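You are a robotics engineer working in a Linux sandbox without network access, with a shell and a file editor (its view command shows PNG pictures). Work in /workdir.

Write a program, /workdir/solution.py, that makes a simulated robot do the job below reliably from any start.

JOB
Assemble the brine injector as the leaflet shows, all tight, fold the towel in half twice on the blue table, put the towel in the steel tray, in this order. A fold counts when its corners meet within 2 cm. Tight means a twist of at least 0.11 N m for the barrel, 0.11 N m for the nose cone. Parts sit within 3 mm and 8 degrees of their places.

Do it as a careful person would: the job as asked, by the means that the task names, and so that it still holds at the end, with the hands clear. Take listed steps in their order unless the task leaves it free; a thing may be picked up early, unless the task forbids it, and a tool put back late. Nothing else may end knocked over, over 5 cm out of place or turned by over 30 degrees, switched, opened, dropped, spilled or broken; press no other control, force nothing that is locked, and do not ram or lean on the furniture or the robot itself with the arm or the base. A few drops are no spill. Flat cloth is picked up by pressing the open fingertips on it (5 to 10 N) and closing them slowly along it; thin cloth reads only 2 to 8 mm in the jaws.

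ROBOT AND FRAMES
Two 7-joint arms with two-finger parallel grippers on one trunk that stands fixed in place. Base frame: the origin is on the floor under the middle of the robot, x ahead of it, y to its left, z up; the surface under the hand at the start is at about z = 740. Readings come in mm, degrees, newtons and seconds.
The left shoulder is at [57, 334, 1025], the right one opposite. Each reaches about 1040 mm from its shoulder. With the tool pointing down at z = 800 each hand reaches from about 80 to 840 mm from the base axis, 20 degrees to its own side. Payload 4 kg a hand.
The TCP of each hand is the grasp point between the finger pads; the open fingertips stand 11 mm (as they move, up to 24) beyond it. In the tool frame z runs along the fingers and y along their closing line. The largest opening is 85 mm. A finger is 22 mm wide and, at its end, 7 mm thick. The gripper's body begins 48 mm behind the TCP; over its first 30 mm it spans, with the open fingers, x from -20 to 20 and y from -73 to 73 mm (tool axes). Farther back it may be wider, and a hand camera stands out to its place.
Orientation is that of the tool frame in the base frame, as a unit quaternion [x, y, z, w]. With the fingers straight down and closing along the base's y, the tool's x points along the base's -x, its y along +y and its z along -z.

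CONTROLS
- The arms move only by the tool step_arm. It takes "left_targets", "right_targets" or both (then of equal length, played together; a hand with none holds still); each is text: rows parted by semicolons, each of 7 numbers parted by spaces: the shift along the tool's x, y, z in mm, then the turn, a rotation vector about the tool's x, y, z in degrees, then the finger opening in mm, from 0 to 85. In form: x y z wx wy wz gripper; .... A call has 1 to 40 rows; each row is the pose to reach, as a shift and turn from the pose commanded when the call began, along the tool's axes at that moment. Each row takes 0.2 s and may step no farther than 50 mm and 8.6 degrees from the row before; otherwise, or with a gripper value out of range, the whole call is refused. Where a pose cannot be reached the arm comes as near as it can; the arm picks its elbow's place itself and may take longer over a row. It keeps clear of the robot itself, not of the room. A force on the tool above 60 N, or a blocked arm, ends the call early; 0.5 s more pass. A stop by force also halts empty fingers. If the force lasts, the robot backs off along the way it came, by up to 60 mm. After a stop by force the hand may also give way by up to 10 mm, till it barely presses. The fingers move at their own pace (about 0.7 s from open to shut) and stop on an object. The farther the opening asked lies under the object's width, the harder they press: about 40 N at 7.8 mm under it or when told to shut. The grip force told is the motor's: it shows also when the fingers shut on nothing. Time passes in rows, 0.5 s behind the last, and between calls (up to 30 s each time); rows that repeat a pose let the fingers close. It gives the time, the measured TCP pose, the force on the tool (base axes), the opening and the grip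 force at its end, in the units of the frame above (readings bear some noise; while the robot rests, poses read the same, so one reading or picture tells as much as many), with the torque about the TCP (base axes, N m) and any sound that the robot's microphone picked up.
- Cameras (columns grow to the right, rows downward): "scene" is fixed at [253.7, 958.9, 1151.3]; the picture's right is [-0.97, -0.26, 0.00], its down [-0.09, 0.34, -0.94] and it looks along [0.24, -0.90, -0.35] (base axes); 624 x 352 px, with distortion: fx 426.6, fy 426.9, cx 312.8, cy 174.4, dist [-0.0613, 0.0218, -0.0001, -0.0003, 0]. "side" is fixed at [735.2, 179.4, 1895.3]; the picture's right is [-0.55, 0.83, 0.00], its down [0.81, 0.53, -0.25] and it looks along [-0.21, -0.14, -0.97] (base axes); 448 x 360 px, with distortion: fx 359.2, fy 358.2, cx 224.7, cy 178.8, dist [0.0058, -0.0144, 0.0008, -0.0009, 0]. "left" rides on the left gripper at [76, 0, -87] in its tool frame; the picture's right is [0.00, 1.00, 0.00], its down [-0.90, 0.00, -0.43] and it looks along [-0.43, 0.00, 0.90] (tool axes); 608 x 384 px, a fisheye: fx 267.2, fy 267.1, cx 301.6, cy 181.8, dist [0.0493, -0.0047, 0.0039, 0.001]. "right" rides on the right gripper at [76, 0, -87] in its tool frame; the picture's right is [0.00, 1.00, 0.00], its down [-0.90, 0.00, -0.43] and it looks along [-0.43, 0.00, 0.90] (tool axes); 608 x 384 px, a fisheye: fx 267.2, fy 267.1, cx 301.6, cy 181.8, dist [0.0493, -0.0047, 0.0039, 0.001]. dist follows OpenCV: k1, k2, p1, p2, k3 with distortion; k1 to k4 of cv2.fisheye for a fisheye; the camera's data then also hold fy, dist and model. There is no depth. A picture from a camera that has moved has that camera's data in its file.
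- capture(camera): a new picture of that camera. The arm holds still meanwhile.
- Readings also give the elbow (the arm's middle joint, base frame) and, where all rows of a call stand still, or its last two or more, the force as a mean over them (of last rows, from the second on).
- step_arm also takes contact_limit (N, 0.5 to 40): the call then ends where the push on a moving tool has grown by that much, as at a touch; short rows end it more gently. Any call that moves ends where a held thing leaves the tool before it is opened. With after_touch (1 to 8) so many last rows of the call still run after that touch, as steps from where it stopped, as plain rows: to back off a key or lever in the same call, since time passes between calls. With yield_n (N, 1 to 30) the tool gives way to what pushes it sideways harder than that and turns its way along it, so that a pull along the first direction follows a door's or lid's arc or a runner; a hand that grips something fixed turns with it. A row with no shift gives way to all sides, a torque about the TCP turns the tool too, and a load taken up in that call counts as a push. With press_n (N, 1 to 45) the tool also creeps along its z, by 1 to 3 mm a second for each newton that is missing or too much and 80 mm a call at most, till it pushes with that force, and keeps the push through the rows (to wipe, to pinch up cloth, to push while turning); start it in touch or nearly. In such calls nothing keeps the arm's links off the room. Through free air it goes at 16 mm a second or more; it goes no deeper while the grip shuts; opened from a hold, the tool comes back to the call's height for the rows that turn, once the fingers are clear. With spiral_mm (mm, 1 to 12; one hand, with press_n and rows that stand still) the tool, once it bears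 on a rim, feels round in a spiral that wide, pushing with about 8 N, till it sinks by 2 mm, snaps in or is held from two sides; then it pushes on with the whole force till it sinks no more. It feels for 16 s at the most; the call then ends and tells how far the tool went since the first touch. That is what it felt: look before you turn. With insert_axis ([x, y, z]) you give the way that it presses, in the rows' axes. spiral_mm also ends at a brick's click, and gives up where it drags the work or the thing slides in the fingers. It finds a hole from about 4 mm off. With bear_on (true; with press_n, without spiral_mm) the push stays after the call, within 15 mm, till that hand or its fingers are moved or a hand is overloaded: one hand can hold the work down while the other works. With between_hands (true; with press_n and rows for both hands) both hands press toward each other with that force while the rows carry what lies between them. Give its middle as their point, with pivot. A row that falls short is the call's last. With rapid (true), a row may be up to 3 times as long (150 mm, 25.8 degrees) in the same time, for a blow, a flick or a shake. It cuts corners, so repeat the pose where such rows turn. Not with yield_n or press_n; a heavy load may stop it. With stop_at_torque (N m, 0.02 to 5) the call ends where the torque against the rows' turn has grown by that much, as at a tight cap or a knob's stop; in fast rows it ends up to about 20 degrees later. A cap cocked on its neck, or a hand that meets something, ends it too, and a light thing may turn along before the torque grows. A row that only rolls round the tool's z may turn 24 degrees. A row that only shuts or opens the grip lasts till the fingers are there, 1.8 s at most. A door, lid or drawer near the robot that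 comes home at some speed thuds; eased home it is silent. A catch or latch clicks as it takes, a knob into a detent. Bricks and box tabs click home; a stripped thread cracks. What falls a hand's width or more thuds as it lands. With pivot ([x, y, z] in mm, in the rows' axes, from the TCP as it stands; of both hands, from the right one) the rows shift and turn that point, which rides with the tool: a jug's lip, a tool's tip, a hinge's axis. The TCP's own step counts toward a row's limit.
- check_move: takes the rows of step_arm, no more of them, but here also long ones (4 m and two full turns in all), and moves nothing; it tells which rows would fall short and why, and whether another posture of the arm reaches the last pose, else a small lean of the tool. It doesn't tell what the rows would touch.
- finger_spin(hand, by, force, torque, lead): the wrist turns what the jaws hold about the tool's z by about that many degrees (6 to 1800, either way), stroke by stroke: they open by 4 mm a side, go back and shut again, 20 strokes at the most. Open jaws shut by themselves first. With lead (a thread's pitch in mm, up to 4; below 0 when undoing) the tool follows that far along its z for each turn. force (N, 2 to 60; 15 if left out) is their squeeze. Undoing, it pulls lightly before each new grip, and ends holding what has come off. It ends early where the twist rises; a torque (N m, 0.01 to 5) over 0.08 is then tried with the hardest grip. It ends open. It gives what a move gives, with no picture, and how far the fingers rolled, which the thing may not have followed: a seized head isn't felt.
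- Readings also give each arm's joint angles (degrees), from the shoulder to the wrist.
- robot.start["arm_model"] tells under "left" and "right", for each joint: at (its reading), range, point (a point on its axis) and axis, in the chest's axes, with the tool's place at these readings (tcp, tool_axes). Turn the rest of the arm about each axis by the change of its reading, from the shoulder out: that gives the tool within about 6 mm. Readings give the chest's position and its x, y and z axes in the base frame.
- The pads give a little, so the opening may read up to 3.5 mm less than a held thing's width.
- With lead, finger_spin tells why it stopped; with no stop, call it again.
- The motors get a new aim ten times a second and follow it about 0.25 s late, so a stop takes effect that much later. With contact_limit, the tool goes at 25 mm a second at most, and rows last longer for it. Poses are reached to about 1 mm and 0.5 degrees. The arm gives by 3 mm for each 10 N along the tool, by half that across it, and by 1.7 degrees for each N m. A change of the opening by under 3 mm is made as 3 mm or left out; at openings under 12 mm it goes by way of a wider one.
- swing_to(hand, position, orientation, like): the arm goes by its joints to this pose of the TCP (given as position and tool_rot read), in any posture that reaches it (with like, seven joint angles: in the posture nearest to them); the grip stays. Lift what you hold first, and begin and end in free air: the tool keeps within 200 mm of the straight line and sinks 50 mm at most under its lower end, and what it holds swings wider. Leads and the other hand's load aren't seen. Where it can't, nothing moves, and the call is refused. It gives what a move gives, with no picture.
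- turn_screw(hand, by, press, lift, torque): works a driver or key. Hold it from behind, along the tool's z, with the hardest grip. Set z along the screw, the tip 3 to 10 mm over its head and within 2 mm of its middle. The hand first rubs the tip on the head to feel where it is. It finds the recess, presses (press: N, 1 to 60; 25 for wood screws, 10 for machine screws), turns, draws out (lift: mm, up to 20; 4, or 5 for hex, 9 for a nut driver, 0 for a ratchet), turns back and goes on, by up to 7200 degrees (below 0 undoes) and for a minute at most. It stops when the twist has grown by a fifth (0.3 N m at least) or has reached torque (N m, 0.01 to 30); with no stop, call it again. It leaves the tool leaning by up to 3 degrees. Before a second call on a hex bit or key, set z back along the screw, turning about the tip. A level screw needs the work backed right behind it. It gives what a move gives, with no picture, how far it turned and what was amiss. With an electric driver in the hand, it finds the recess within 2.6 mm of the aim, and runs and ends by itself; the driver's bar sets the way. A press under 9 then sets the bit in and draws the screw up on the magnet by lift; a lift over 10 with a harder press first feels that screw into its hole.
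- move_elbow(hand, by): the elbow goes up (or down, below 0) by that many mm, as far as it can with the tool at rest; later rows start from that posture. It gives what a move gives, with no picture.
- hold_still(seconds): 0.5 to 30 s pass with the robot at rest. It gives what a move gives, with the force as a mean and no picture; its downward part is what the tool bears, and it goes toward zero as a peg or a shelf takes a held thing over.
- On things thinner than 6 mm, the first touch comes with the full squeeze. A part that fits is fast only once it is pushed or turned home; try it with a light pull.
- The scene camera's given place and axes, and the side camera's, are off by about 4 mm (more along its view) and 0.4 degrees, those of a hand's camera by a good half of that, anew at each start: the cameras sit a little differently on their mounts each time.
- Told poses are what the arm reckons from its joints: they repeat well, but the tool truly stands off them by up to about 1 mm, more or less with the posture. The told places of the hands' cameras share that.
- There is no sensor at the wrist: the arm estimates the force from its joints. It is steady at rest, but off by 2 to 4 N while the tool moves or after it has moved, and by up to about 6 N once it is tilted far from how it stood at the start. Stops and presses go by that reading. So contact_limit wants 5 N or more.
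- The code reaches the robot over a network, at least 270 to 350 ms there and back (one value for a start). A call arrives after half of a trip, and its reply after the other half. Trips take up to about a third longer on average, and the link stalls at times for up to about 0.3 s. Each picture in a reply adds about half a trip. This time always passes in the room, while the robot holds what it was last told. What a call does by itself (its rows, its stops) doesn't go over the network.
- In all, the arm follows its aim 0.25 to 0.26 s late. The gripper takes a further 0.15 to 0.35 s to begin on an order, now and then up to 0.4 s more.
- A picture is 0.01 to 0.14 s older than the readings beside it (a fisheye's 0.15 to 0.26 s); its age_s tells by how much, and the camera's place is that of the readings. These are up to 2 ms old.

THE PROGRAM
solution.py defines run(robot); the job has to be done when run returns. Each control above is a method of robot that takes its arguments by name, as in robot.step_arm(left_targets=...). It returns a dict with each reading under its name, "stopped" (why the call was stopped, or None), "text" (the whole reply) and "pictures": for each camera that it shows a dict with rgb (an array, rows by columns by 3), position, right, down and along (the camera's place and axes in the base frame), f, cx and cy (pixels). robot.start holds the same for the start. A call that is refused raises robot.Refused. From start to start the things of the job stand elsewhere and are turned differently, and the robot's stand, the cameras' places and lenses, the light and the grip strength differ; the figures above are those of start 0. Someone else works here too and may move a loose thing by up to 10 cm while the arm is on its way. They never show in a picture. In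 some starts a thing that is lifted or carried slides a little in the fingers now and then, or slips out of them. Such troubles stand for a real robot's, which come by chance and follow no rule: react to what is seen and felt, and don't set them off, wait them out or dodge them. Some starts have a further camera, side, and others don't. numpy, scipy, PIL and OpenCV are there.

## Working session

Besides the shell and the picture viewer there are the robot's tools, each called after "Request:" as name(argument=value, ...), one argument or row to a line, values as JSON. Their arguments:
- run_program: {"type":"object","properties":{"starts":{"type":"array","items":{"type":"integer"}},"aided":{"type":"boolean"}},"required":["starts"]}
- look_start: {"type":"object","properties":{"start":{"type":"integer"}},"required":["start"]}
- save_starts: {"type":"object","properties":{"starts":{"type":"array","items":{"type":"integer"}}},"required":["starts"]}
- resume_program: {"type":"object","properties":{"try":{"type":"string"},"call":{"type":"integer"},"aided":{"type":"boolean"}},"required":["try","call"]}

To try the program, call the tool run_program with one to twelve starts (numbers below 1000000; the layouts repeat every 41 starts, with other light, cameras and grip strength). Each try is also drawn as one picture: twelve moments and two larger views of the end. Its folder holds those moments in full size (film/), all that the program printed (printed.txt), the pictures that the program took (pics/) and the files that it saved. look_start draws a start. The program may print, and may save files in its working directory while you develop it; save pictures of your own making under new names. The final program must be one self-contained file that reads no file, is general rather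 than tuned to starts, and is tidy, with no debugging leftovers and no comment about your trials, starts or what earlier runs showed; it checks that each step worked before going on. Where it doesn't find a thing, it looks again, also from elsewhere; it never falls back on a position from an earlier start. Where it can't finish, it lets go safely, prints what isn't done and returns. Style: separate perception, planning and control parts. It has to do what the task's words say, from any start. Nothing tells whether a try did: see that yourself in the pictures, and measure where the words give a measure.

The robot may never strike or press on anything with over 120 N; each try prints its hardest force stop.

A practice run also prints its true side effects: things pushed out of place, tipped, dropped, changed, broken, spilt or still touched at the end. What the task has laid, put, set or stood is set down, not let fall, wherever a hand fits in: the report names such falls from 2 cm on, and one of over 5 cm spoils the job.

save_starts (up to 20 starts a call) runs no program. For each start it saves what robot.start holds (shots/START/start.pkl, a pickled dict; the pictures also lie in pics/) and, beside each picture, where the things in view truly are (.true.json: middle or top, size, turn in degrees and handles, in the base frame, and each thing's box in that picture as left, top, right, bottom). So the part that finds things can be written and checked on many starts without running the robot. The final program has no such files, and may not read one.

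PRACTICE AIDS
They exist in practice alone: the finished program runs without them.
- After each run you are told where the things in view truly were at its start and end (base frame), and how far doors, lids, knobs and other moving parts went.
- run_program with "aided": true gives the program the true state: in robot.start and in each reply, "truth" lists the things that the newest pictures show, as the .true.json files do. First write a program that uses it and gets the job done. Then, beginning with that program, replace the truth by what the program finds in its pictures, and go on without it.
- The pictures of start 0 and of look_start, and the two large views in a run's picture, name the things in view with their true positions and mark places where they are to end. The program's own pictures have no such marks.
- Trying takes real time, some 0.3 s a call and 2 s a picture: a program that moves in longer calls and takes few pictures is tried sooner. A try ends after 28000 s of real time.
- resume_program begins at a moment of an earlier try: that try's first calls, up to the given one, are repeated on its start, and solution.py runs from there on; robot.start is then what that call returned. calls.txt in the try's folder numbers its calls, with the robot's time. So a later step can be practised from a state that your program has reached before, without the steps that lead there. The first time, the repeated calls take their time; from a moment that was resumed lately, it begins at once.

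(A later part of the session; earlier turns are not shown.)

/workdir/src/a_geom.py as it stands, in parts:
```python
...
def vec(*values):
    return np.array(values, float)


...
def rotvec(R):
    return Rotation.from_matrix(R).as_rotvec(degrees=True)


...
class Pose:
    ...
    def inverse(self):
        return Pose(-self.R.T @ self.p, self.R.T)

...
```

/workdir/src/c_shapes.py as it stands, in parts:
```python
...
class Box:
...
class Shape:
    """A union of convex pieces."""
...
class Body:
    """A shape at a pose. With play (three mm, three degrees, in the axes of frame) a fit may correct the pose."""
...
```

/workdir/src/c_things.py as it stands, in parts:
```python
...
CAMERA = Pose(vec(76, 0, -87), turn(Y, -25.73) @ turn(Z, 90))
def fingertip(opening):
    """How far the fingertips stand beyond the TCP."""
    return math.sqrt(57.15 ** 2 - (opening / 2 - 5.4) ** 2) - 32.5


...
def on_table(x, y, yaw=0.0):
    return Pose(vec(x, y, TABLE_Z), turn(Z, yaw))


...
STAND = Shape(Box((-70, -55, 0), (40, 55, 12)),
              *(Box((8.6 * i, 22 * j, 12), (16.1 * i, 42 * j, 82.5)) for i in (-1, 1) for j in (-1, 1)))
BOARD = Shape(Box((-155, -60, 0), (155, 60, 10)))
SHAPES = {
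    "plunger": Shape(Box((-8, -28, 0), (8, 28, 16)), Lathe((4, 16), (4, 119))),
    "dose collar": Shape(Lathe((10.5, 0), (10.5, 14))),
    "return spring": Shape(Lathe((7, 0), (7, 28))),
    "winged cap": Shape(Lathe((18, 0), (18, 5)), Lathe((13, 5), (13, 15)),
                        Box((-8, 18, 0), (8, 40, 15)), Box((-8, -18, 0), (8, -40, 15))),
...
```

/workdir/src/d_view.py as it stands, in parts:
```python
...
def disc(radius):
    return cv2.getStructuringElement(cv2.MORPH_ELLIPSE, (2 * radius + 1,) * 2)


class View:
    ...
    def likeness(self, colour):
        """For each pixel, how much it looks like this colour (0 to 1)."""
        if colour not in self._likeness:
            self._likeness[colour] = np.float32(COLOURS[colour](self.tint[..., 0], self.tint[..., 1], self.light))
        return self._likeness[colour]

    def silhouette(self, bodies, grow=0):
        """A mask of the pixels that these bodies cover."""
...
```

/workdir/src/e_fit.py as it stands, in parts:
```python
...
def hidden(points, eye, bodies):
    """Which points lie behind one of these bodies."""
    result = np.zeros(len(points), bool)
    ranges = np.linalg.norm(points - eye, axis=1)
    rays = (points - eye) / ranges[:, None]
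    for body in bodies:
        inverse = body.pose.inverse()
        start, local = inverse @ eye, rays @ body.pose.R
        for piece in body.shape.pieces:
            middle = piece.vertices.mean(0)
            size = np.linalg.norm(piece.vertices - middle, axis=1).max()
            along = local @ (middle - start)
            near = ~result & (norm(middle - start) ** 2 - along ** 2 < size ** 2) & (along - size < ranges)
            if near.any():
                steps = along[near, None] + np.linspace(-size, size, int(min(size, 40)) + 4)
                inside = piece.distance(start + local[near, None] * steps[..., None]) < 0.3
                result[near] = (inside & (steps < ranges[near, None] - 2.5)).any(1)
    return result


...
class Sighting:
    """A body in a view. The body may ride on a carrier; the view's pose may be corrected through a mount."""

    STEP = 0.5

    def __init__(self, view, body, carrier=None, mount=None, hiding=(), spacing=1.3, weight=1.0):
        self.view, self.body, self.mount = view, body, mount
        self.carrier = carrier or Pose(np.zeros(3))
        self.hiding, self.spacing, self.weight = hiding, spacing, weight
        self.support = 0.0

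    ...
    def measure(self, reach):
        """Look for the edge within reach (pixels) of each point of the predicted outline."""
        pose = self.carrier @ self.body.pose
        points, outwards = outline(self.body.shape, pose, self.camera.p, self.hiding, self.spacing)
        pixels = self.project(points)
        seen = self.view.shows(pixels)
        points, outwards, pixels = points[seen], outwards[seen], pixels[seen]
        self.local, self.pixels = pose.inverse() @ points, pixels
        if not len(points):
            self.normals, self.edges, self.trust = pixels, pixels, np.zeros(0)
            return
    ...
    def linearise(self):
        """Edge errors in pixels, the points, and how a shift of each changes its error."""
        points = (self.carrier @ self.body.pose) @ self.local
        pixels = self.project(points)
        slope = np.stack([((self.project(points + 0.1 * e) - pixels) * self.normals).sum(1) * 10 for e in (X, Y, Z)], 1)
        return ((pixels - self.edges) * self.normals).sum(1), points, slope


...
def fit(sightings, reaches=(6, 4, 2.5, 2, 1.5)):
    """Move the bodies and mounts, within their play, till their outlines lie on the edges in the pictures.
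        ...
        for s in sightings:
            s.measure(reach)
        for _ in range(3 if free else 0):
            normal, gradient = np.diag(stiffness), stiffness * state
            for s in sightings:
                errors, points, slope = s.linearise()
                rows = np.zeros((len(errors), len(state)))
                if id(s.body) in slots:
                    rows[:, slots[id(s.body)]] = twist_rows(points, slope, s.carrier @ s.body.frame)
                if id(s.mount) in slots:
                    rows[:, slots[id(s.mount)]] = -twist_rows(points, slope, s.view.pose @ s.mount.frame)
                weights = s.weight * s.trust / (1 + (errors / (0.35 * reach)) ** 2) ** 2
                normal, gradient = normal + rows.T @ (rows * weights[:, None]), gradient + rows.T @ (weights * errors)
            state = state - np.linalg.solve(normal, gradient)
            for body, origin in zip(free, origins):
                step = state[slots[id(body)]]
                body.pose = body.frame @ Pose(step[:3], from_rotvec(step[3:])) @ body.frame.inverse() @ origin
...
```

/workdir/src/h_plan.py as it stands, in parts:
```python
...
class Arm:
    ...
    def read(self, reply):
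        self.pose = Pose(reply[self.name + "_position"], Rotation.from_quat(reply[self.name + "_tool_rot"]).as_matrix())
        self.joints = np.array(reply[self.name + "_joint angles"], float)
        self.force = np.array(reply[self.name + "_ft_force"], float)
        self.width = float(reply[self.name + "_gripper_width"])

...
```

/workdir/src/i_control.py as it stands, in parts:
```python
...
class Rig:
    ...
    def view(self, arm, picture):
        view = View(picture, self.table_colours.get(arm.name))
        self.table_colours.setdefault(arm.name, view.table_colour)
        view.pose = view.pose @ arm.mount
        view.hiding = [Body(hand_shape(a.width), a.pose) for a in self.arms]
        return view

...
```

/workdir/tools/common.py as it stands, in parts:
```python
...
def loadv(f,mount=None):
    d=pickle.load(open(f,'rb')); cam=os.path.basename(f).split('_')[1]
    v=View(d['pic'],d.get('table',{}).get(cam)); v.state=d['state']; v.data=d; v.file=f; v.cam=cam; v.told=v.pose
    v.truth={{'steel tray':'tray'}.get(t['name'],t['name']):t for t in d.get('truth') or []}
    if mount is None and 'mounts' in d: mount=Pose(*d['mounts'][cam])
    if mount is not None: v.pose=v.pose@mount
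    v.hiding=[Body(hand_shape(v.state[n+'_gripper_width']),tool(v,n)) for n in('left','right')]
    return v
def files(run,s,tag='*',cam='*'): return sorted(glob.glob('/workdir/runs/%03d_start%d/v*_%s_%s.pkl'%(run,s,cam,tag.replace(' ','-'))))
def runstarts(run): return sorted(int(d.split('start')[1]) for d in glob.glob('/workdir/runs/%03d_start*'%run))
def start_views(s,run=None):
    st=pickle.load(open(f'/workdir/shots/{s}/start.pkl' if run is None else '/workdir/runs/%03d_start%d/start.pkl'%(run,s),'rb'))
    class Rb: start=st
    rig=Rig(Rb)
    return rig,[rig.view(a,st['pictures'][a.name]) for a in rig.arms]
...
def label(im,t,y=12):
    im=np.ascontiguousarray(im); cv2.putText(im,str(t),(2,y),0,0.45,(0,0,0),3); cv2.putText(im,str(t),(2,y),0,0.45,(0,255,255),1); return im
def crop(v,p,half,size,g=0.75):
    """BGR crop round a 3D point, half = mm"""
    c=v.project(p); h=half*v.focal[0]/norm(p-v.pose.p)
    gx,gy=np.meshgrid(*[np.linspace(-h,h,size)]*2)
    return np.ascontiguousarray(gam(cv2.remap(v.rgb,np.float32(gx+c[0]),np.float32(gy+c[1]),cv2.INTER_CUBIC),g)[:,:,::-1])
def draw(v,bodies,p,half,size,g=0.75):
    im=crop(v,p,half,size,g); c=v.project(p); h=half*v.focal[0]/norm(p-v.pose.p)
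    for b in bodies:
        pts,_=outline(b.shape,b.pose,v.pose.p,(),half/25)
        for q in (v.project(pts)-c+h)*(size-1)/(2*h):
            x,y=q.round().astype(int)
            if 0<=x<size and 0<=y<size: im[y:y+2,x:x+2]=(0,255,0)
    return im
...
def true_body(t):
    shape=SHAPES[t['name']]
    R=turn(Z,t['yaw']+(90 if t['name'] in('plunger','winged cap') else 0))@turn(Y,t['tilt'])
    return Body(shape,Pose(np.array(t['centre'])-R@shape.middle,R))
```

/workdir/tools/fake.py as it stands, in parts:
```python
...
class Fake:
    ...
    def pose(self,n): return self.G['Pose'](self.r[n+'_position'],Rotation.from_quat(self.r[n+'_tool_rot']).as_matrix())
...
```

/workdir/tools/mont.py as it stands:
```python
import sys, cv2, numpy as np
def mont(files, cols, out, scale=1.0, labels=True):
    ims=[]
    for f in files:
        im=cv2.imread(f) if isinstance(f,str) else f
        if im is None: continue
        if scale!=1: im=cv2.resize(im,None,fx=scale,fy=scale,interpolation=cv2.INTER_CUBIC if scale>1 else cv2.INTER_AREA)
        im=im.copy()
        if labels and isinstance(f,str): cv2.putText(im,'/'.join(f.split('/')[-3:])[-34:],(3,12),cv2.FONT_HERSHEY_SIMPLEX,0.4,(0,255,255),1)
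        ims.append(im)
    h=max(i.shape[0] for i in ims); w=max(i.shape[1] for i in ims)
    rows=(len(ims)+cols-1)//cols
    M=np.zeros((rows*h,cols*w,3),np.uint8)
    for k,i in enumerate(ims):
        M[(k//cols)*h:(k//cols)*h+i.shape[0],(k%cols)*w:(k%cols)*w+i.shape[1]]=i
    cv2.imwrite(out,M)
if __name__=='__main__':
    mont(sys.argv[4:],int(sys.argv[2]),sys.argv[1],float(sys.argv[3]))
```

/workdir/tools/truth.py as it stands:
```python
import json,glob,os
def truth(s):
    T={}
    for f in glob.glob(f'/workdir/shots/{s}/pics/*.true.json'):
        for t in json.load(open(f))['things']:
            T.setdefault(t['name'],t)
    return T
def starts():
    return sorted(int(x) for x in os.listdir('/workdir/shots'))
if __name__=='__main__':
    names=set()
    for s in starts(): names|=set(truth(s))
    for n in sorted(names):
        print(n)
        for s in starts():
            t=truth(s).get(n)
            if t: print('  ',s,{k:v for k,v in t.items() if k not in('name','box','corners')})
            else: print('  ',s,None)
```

View /workdir/tmp/a.png

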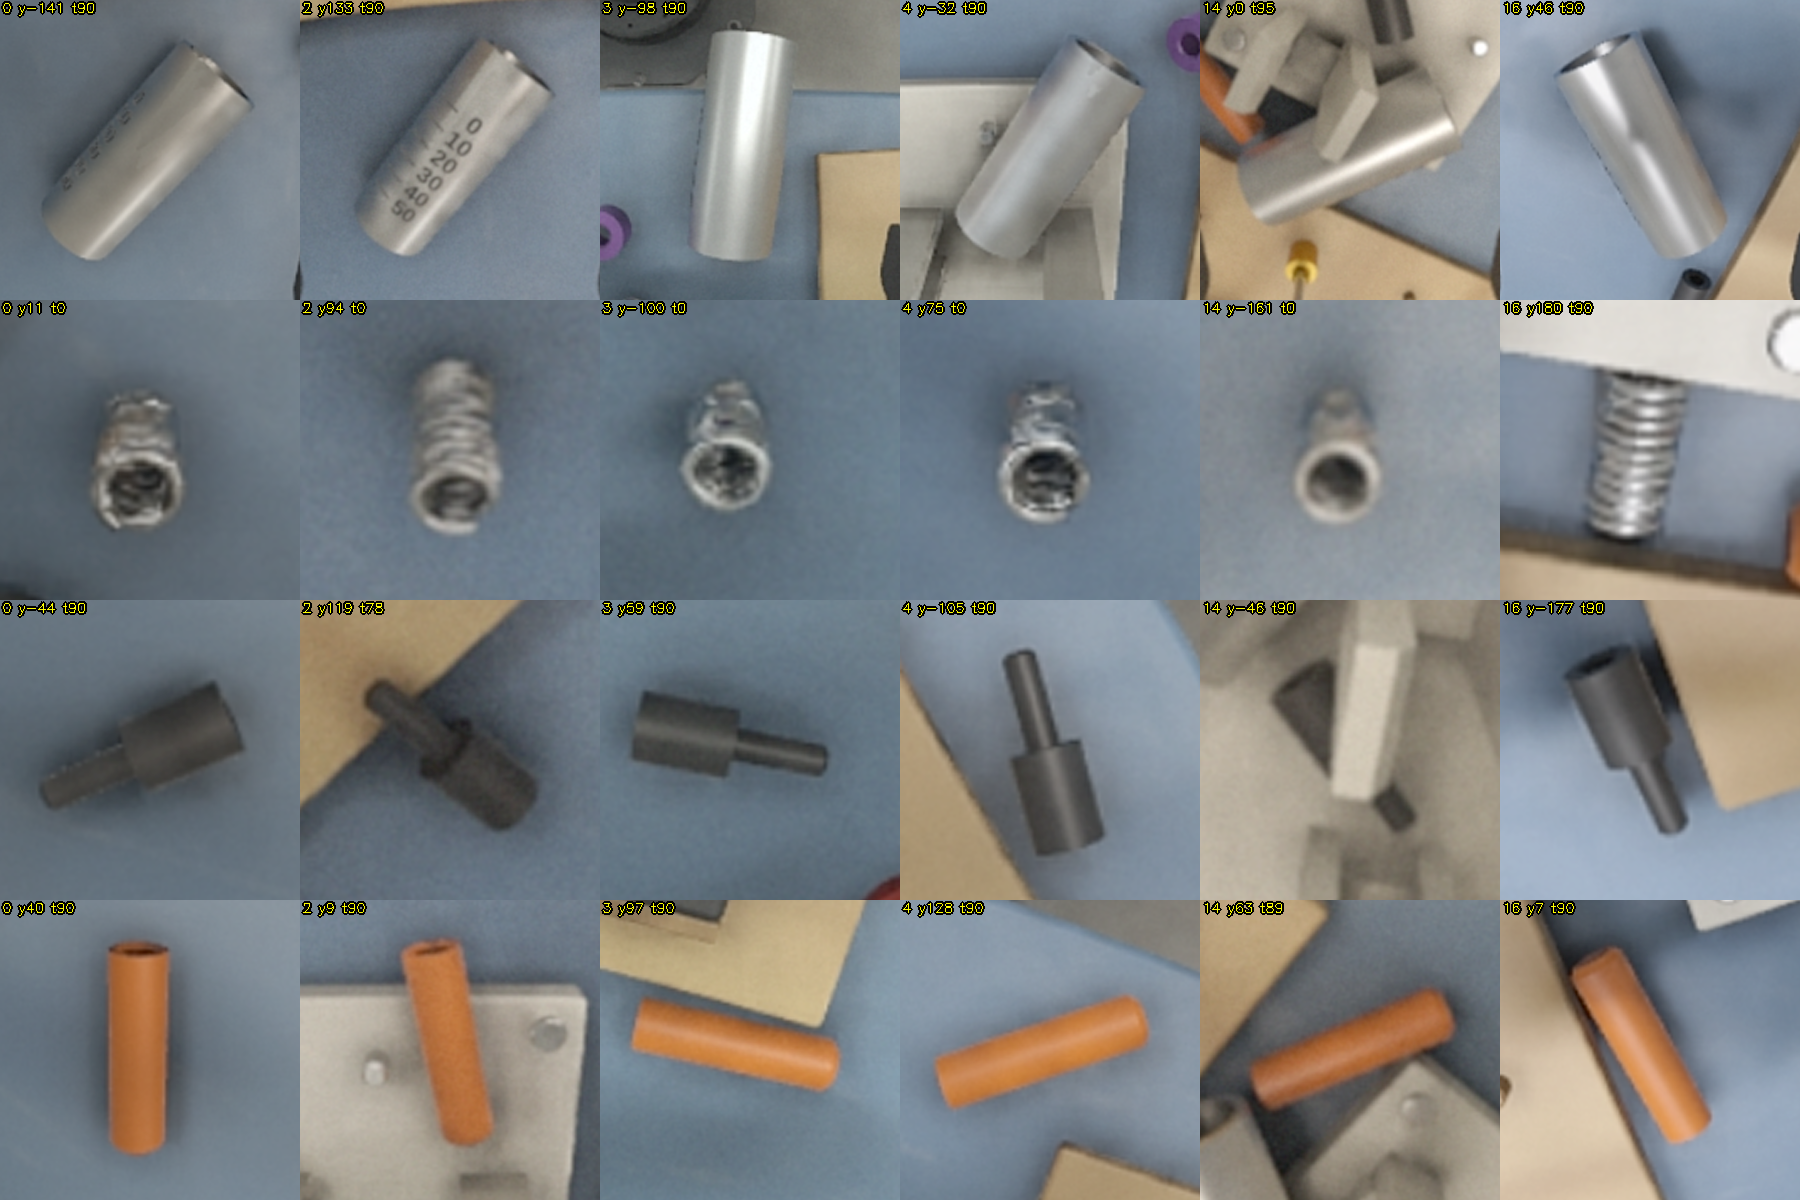

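```bash
cd /workdir && python -c "
import sys; sys.path.insert(0,'tools')
from common import *
ims=[]
for n,h,L in(('plunger',85,((0,0),(0,1),(2,1))),('needle',45,((0,0),(0,1),(3,1))),('winged cap',48,((0,0),(0,1),(2,1))),('nose cone',32,((0,0),(9,1),(10,1))),('piston',22,((0,0),(0,1),(9,0))),('dose collar',20,((0,0),(4,0),(10,0)))):
  for s,k in L:
    v=loadv(files(5,s,n)[k]); t=v.truth[n]
    ims.append(label(crop(v,np.array(t['centre']),h,300),'%d y%d t%d'%(s,t['yaw'],t['tilt'])))
for s,k in((0,0),(0,1),(12,0),(12,1),(16,0),(4,1)):
    v=loadv(files(5,s,'helper')[k]); S=np.array(v.truth['blue table']['top'])+[-50,245,70]
    ims.append(crop(v,S,110,300))
mont(ims,6,'tmp/a.png')
"
```

```text
(no output)
```

View /workdir/tmp/a.png

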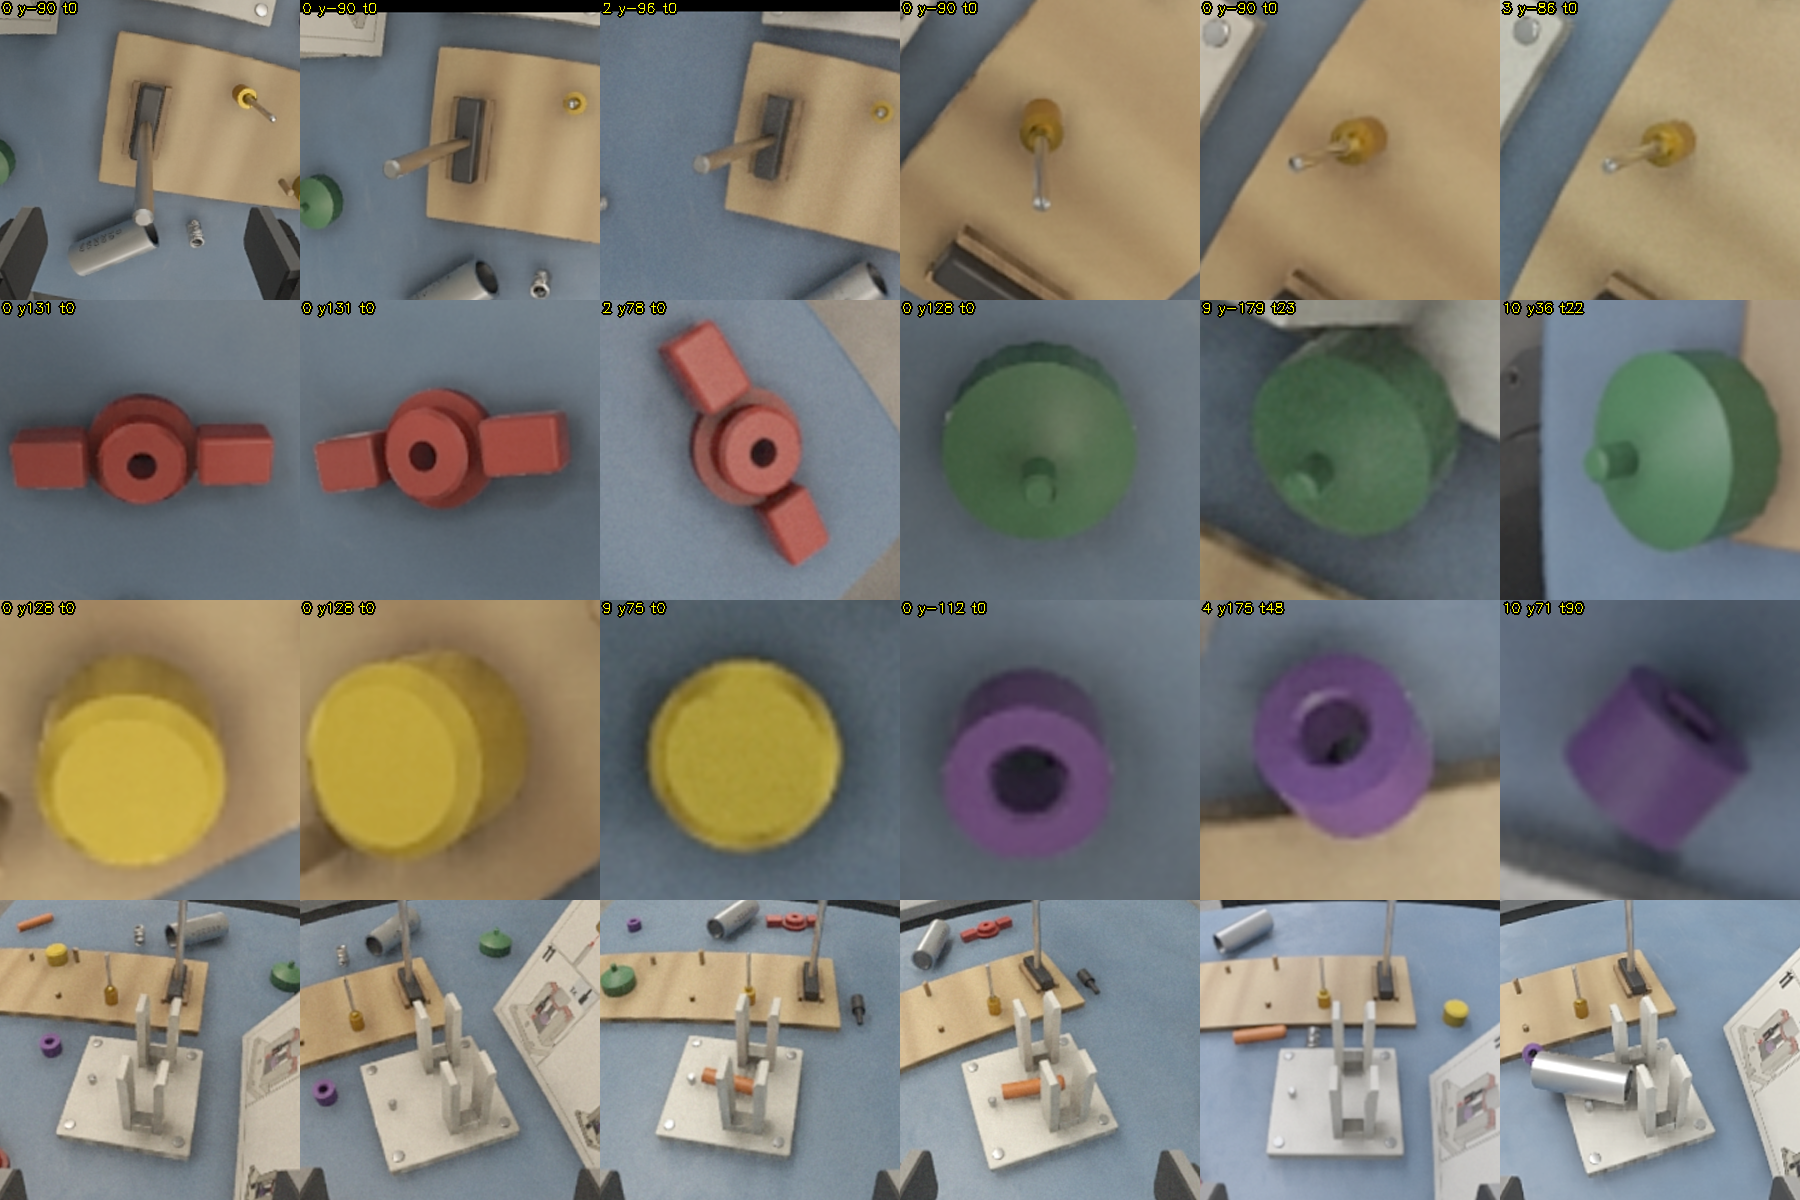

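```bash
cd /workdir && cat > tmp/cal.py <<'E'
import sys; sys.path.insert(0,'tools')
from common import *
out={}
for s in runstarts(5):
    V=[loadv(f) for f in files(5,s,'stand')+files(5,s,'survey')[:2]]
    T={}
    for v in V: T.update(v.truth)
    S0=np.array(truth(s)['blue table']['top'])+[-50,245,0]
    B=Body(STAND,Pose(S0),(5,5,0.4,0.1,0.1,3),colour='white')
    M=Body(None,I,(2.5,2.5,2.5,.25,.25,.25),frame=I)
    others=[true_body(t) for n,t in T.items() if n in SHAPES]
    S=[Sighting(v,B,mount=M,hiding=v.hiding+others,spacing=2,weight=0.3) for v in V]
    sup=fit(S,(8,6,4,2.5,2,1.5))
    out[s]=(M.pose.p,M.pose.R,B.pose.p,B.pose.R)
    print(s,'%.2f'%sup,B.pose.p-S0,rotvec(B.pose.R)[2].round(2),M.pose.p,rotvec(M.pose.R))
pickle.dump(out,open('tmp/cal.pkl','wb'))
E
python tmp/cal.py
cat > tmp/cal2.py <<'E'
import sys; sys.path.insert(0,'tools')
from common import *
C=pickle.load(open('tmp/cal.pkl','rb'))
ims=[]
for s in (0,2,12):
    v=loadv(files(5,s,'winged cap')[0]); H=v.pose@CAMERA.inverse(); v.pose=v.pose@Pose(*C[s][:2]); w=v.state['left_gripper_width']; t=fingertip(w)
    for sg in(-1,1):
        b=Body(Shape(Box((-11,sg*w/2,t-37),(11,sg*(w/2+6.6),t))),H); b2=Body(Shape(Box((-8.9,sg*w/2,t-37),(8.9,sg*(w/2+12.3),t-6.45))),H)
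        ims.append(draw(v,[b,b2],H@vec(0,sg*48,0),28,520,0.5))
mont(ims,3,'tmp/a.png')
E
python tmp/cal2.py
```

```text
0 0.00 [0. 0. 0.] 0.0 [0. 0. 0.] [0. 0. 0.]
2 0.00 [0. 0. 0.] 0.0 [0. 0. 0.] [0. 0. 0.]
3 0.00 [0. 0. 0.] 0.0 [0. 0. 0.] [0. 0. 0.]
4 0.00 [0. 0. 0.] 0.0 [0. 0. 0.] [0. 0. 0.]
5 0.00 [0. 0. 0.] 0.0 [0. 0. 0.] [0. 0. 0.]
7 0.00 [0. 0. 0.] 0.0 [0. 0. 0.] [0. 0. 0.]
9 0.00 [0. 0. 0.] 0.0 [0. 0. 0.] [0. 0. 0.]
10 0.00 [0. 0. 0.] 0.0 [0. 0. 0.] [0. 0. 0.]
12 0.00 [0. 0. 0.] 0.0 [0. 0. 0.] [0. 0. 0.]
14 0.00 [0. 0. 0.] 0.0 [0. 0. 0.] [0. 0. 0.]
16 0.00 [0. 0. 0.] 0.0 [0. 0. 0.] [0. 0. 0.]
19 0.00 [0. 0. 0.] 0.0 [0. 0. 0.] [0. 0. 0.]
```

View /workdir/tmp/a.png

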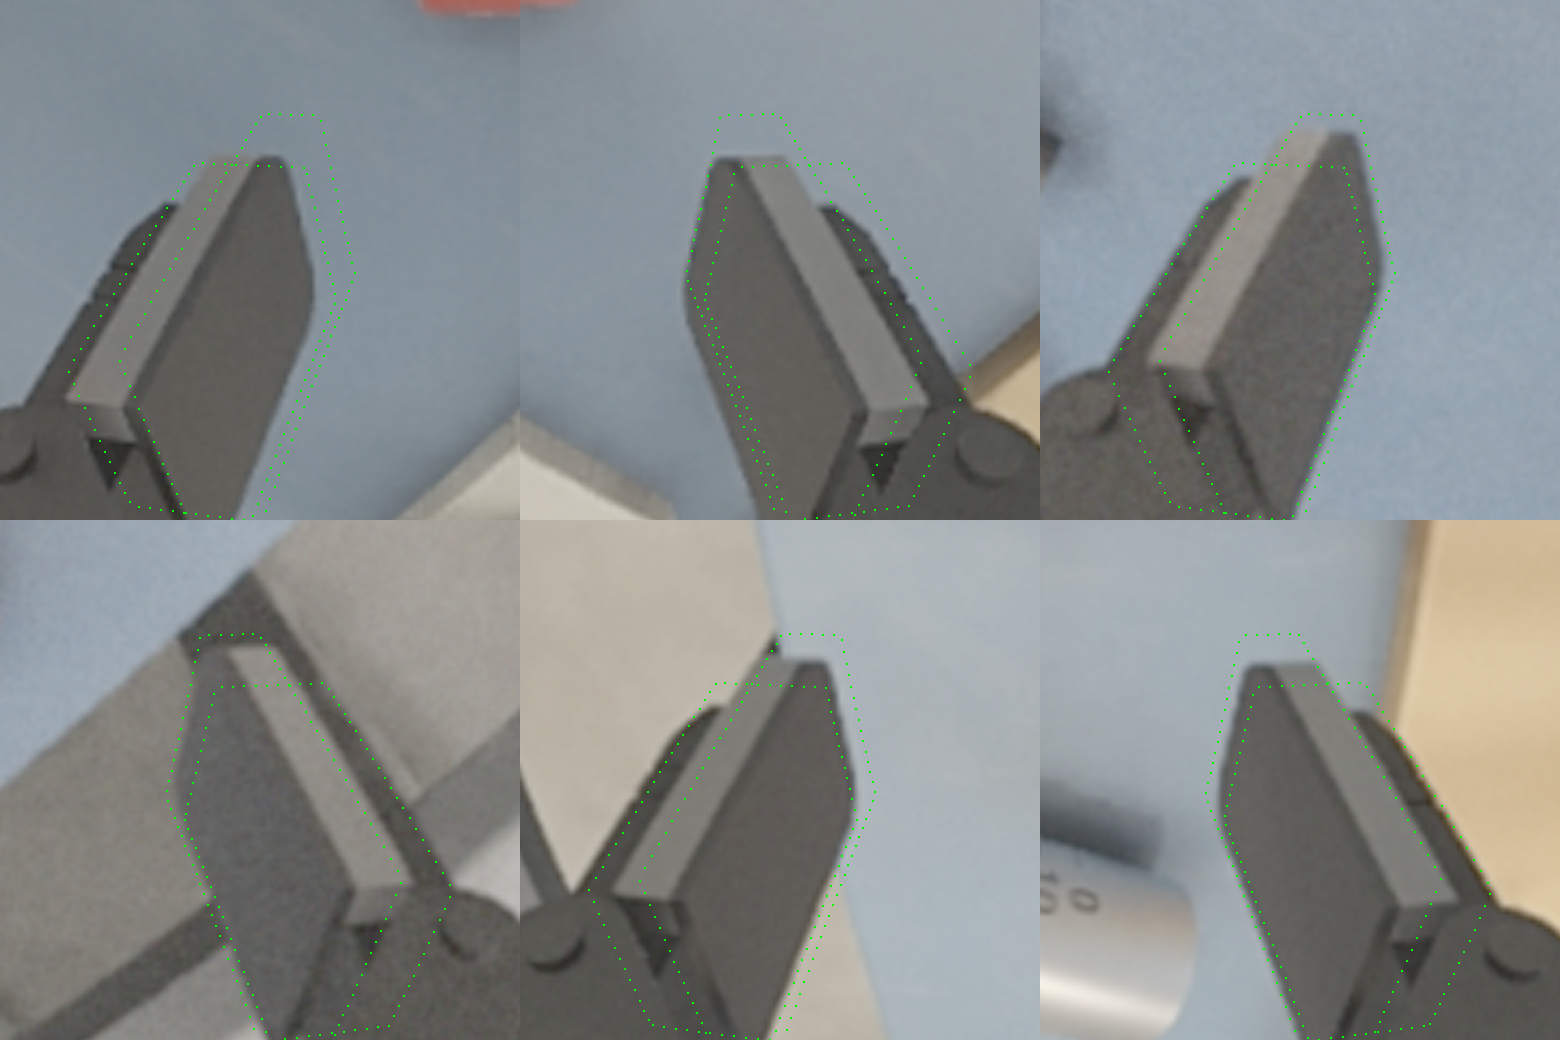

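```bash
cd /workdir && sed -i 's/result\[near\] = (inside & (steps < ranges\[near, None\] - 2.5)).any(1)/result[near] = (inside \& (steps > 10) \& (steps < ranges[near, None] - 2.5)).any(1)/' src/e_fit.py && python tmp/cal.py
cat > tmp/cal3.py <<'E'
import sys; sys.path.insert(0,'tools')
from common import *
C=pickle.load(open('tmp/cal.pkl','rb'))
def pads(w):
    t=fingertip(w)
    return Shape(*[b for s in(-1,1) for b in (Box((-11,s*w/2,t-37),(11,s*(w/2+6.6),t)),Box((-8.9,s*(w/2+5),t-37),(8.9,s*(w/2+12.3),t-8)))])
def links(w): return Shape(*[Box((-18,s*(w/2-3),fingertip(w)-70),(18,s*(w/2+35),fingertip(w)-33)) for s in(-1,1)])
D=[]
for s in runstarts(5):
    V=[loadv(f) for f in files(5,s,'survey')+files(5,s,'winged cap')]
    M=Body(None,Pose(np.zeros(3),C[s][1]),(3,3,3,.001,.001,.001),frame=I)
    S=[]
    for v in V:
        H=v.pose@CAMERA.inverse(); w=v.state['left_gripper_width']
        S.append(Sighting(v,Body(pads(w),H),mount=M,hiding=[Body(links(w),H)],spacing=1))
    sup=fit(S,(12,8,5,3,2,1.5)); d=M.pose.p-C[s][0]; D.append(d)
    print(s,'%.2f'%sup,M.pose.p,d,CAMERA.R@d,w)
print(np.mean(D,0),np.std(D,0),CAMERA.R@np.mean(D,0))
E
python tmp/cal3.py
```

```text
0 0.77 [0.57 0.27 0.03] -0.06 [ 2.31 -0.95  2.15] [-0.12  0.18 -0.04]
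2 0.75 [-0.13 -0.28  0.07] -0.04 [0.67 0.63 0.15] [-0.14 -0.24  0.04]
3 0.77 [-0.16  0.03 -0.25] -0.27 [ 3.36  1.22 -7.11] [-0.11  0.18 -0.24]
4 0.73 [ 0.36 -0.7  -0.12] 0.02 [ 0.82  0.45 -1.33] [-0.09 -0.07  0.07]
5 0.80 [ 0.11 -0.75  0.11] -0.08 [ 0.87  0.25 -0.21] [-0.24 -0.1  -0.13]
7 0.78 [-0.58  0.64  0.12] -0.05 [ 2.09 -1.11 -0.01] [-0.07 -0.15 -0.09]
9 0.84 [ 1.08 -0.77  0.21] -0.14 [ 0.69 -1.5   1.16] [ 0.12  0.07 -0.02]
10 0.78 [ 0.01  0.53 -0.14] 0.02 [-0.77 -0.48 -1.45] [-0.03 -0.18  0.04]
12 0.76 [ 0.57 -0.07 -0.07] -0.16 [0.99 0.04 0.94] [-0.01 -0.3  -0.07]
14 0.73 [ 1.06 -0.99 -0.1 ] 0.13 [ 0.22  1.07 -6.11] [-0.01  0.21  0.04]
16 0.71 [ 0.45 -0.38 -0.09] -0.0 [ 2.18  0.39 -3.28] [-0.16 -0.1   0.01]
19 0.80 [ 0.74 -0.06 -0.11] -0.06 [ 0.63 -0.09 -0.54] [-0.01 -0.07 -0.07]
0 0.68 [ 1.86 -2.05  5.26] [-0.44 -1.1   3.1 ] [-0.36 -0.44  3.27] 85.2
2 0.66 [0.6  0.06 2.  ] [-0.07 -0.56  1.85] [-0.3  -0.07  1.91] 85.2
3 0.66 [ 3.08  0.83 -4.92] [-0.28 -0.38  2.19] [-0.6  -0.28  2.14] 85.2
4 0.68 [ 0.49 -0.42  1.28] [-0.32 -0.87  2.61] [-0.35 -0.32  2.73] 85.1
5 0.64 [ 0.67 -0.7   1.83] [-0.2  -0.95  2.04] [-0.03 -0.2   2.25] 85.3
7 0.68 [ 1.62 -1.85  2.6 ] [-0.48 -0.74  2.61] [-0.47 -0.48  2.67] 85.1
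9 0.67 [ 0.5  -1.42  2.12] [-0.19  0.08  0.96] [-0.49 -0.19  0.84] 85.3
10 0.63 [-0.83 -1.05  1.21] [-0.06 -0.57  2.65] [-0.64 -0.06  2.64] 85.2
12 0.67 [ 1.01 -0.48  3.67] [ 0.02 -0.52  2.72] [-0.71  0.02  2.68] 85.1
14 0.63 [-0.7  -0.5  -5.25] [-0.91 -1.57  0.86] [ 1.04 -0.91  1.45] 85.2
16 0.69 [ 2.08 -0.35 -1.14] [-0.1  -0.74  2.14] [-0.26 -0.1   2.25] 85.2
19 0.64 [ 0.45 -0.52  1.99] [-0.18 -0.43  2.53] [-0.71 -0.18  2.47] 85.1
[-0.27 -0.7   2.19] [0.24 0.39 0.66] [-0.32 -0.27  2.28]
```

```bash
cd /workdir && python - <<'E'
s=open('src/e_fit.py').read()
s=s.replace('''    """A body in a view. The body may ride on a carrier; the view's pose may be corrected through a mount."""''','''    """A body in a view. The view's pose may be corrected through a mount."""''')
s=s.replace("view, body, carrier=None, mount=None,","view, body, mount=None,")
s=s.replace("        self.carrier = carrier or Pose(np.zeros(3))\n","")
s=s.replace("pose = self.carrier @ self.body.pose","pose = self.body.pose").replace("(self.carrier @ self.body.pose) @ self.local","self.body.pose @ self.local").replace("s.carrier @ s.body.frame","s.body.frame")
s+='''

def loose_mount(shift, turn_by=0.0):
    """Stands for the error in a camera's pose."""
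    return Body(None, Pose(np.zeros(3)), (shift,) * 3 + (turn_by,) * 3, frame=Pose(np.zeros(3)))


def camera_mount(views, opening):
    """The correction of a hand camera's told pose, from where it sees the pads of its own fingers."""
    half, tip = opening / 2, fingertip(opening) - 2.3
    pads = Shape(*(box for s in (-1, 1) for box in (Box((-11, s * half, tip - 37), (11, s * (half + 6.6), tip)),
                                                    Box((-8.9, s * (half + 5), tip - 37), (8.9, s * (half + 12.3), tip - 8)))))
    links = Shape(*(Box((-18, s * (half - 3), tip - 68), (18, s * (half + 35), tip - 31)) for s in (-1, 1)))
    best = None
    for depth in (0, -5, 5):
        mount = loose_mount(3.0)
        mount.pose = Pose(depth * Z)
        hands = [view.pose @ CAMERA.inverse() for view in views]
        support = fit([Sighting(view, Body(pads, hand), mount, [Body(links, hand)]) for view, hand in zip(views, hands)],
                      (12, 8, 5, 3, 2, 1.5))
        if best is None or support > best[0]:
            best = support, mount.pose
    return best[1]
'''
open('src/e_fit.py','w').write(s)
E
cat > tmp/col.py <<'E'
import sys; sys.path.insert(0,'tools')
from common import *
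C=pickle.load(open('tmp/cal.pkl','rb')); MM={}
for s in runstarts(5):
    rig,V=start_views(s,5)
    MM[s]={n:camera_mount([V[i],loadv(files(5,s,'over',n)[0])],85.2) for i,n in enumerate(('left','right'))}
    print(s,MM[s]['left'].p-C[s][0],MM[s]['right'].p,end=' | ')
pickle.dump({s:{n:m.p for n,m in M.items()} for s,M in MM.items()},open('tmp/mounts5.pkl','wb'))
print()
stats={}
for s in runstarts(5):
    for n in SHAPES:
        for f in files(5,s,n):
            v=loadv(f,MM[s]['left'])
            if n not in v.truth or v.truth[n]['tilt'] not in(0,90) or s==14: continue
            b=true_body(v.truth[n])
            if n in('plunger','needle'): b=Body(Shape(b.shape.pieces[0]),b.pose)
            m=cv2.erode(np.uint8(v.silhouette([b])),disc(3))>0
            m&=v.open_to_view
            stats.setdefault(n,[]).append(np.c_[v.tint[m],v.light[m]][::3])
    v=loadv(files(5,s,'stand')[1],MM[s]['left'])
    t=truth(s)['drying board']
    for n,b in(('stand',Body(STAND,Pose(*C[s][2:]))),('board',Body(BOARD,on_table(*t['centre'][:2],t['yaw']+90)))):
        m=(cv2.erode(np.uint8(v.silhouette([b])),disc(4))>0)&v.open_to_view
        stats.setdefault(n,[]).append(np.c_[v.tint[m],v.light[m]][::9])
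    m=v.likeness('blue')>0.3; stats.setdefault('blue',[]).append(np.c_[v.tint[m],v.light[m]][::29])
for n,a in stats.items():
    a=np.concatenate(a); q=(3,15,50,85,97)
    print('%-14s'%n,'hue',np.percentile(np.degrees(np.arctan2(a[:,1],a[:,0])),q).round(),'chroma',np.percentile(np.hypot(a[:,0],a[:,1]),q),'light',np.percentile(a[:,2],q))
E
python tmp/col.py
```

```text
0 [-0.    0.11  0.96] [ 0.5   4.19 -0.94] | 2 [-0.66  0.72 -0.18] [ 1.61 -0.6  -7.04] | 3 [0.3  0.72 0.1 ] [ 0.55  3.79 -2.26] | 4 [-0.57  0.25  0.52] [ 1.16  0.95 -1.37] | 5 [-0.36  0.46  0.15] [ 1.38  1.41 -0.01] | 7 [-0.76  0.52  0.44] [-0.94  3.57  0.44] | 9 [ 0.01  0.79 -0.85] [ 2.26 -0.98 -3.62] | 10 [-0.52  0.34  0.59] [ 1.48  0.11 -1.88] | 12 [-0.67  0.32  0.46] [1.12 3.83 0.85] | 14 [-0.36 -0.59 -1.19] [2.75 2.02 1.1 ] | 16 [-0.37  0.46  0.08] [-0.22 -0.94 -1.46] | 19 [-0.36  0.46  0.23] [-0.34  1.84 -5.55] | 
plunger        hue [-53. -46.  20.  87. 101.] chroma [0.01 0.02 0.04 0.17 0.29] light [0.19 0.25 0.38 0.5  0.59]
dose collar    hue [44. 57. 60. 66. 80.] chroma [0.36 0.54 0.64 0.76 0.81] light [0.12 0.23 0.48 0.66 0.74]
return spring  hue [-52.  44. 113. 126. 136.] chroma [0.01 0.04 0.07 0.16 0.26] light [0.19 0.34 0.56 0.76 0.93]
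winged cap     hue [-6. -5. -3.  3. 15.] chroma [0.4  0.58 0.8  0.93 1.06] light [0.17 0.3  0.48 0.61 0.71]
piston         hue [-84. -82. -81. -79. -76.] chroma [0.62 0.82 1.02 1.17 1.22] light [0.34 0.47 0.74 0.82 0.86]
barrel         hue [-62. -33. 109. 129. 139.] chroma [0.01 0.02 0.06 0.26 0.32] light [0.37 0.53 0.67 0.92 1.25]
nose cone      hue [-162. -148. -145. -142. -119.] chroma [0.33 0.4  0.48 0.56 0.6 ] light [0.26 0.37 0.46 0.53 0.6 ]
needle         hue [-80. -77. -74. -66. -63.] chroma [0.47 0.71 0.95 1.18 1.42] light [0.32 0.39 0.46 0.59 0.85]
needle guard   hue [-54. -50. -47. -41. -32.] chroma [0.05 0.63 0.82 0.93 0.99] light [0.39 0.49 0.59 0.68 0.78]
wide nozzle    hue [  1.  59. 100. 125. 135.] chroma [0.02 0.03 0.06 0.13 0.22] light [0.15 0.22 0.29 0.42 0.58]
stand          hue [-113.  -72.  -44.   74.  159.] chroma [0.01 0.01 0.03 0.05 0.09] light [0.43 0.64 0.9  1.09 1.17]
board          hue [-65. -61. -56. -50.  84.] chroma [0.05 0.19 0.26 0.32 0.4 ] light [0.31 0.53 0.82 0.9  0.96]
blue           hue [125. 128. 131. 133. 135.] chroma [0.19 0.23 0.27 0.29 0.3 ] light [0.44 0.58 0.67 0.73 0.8 ]
```

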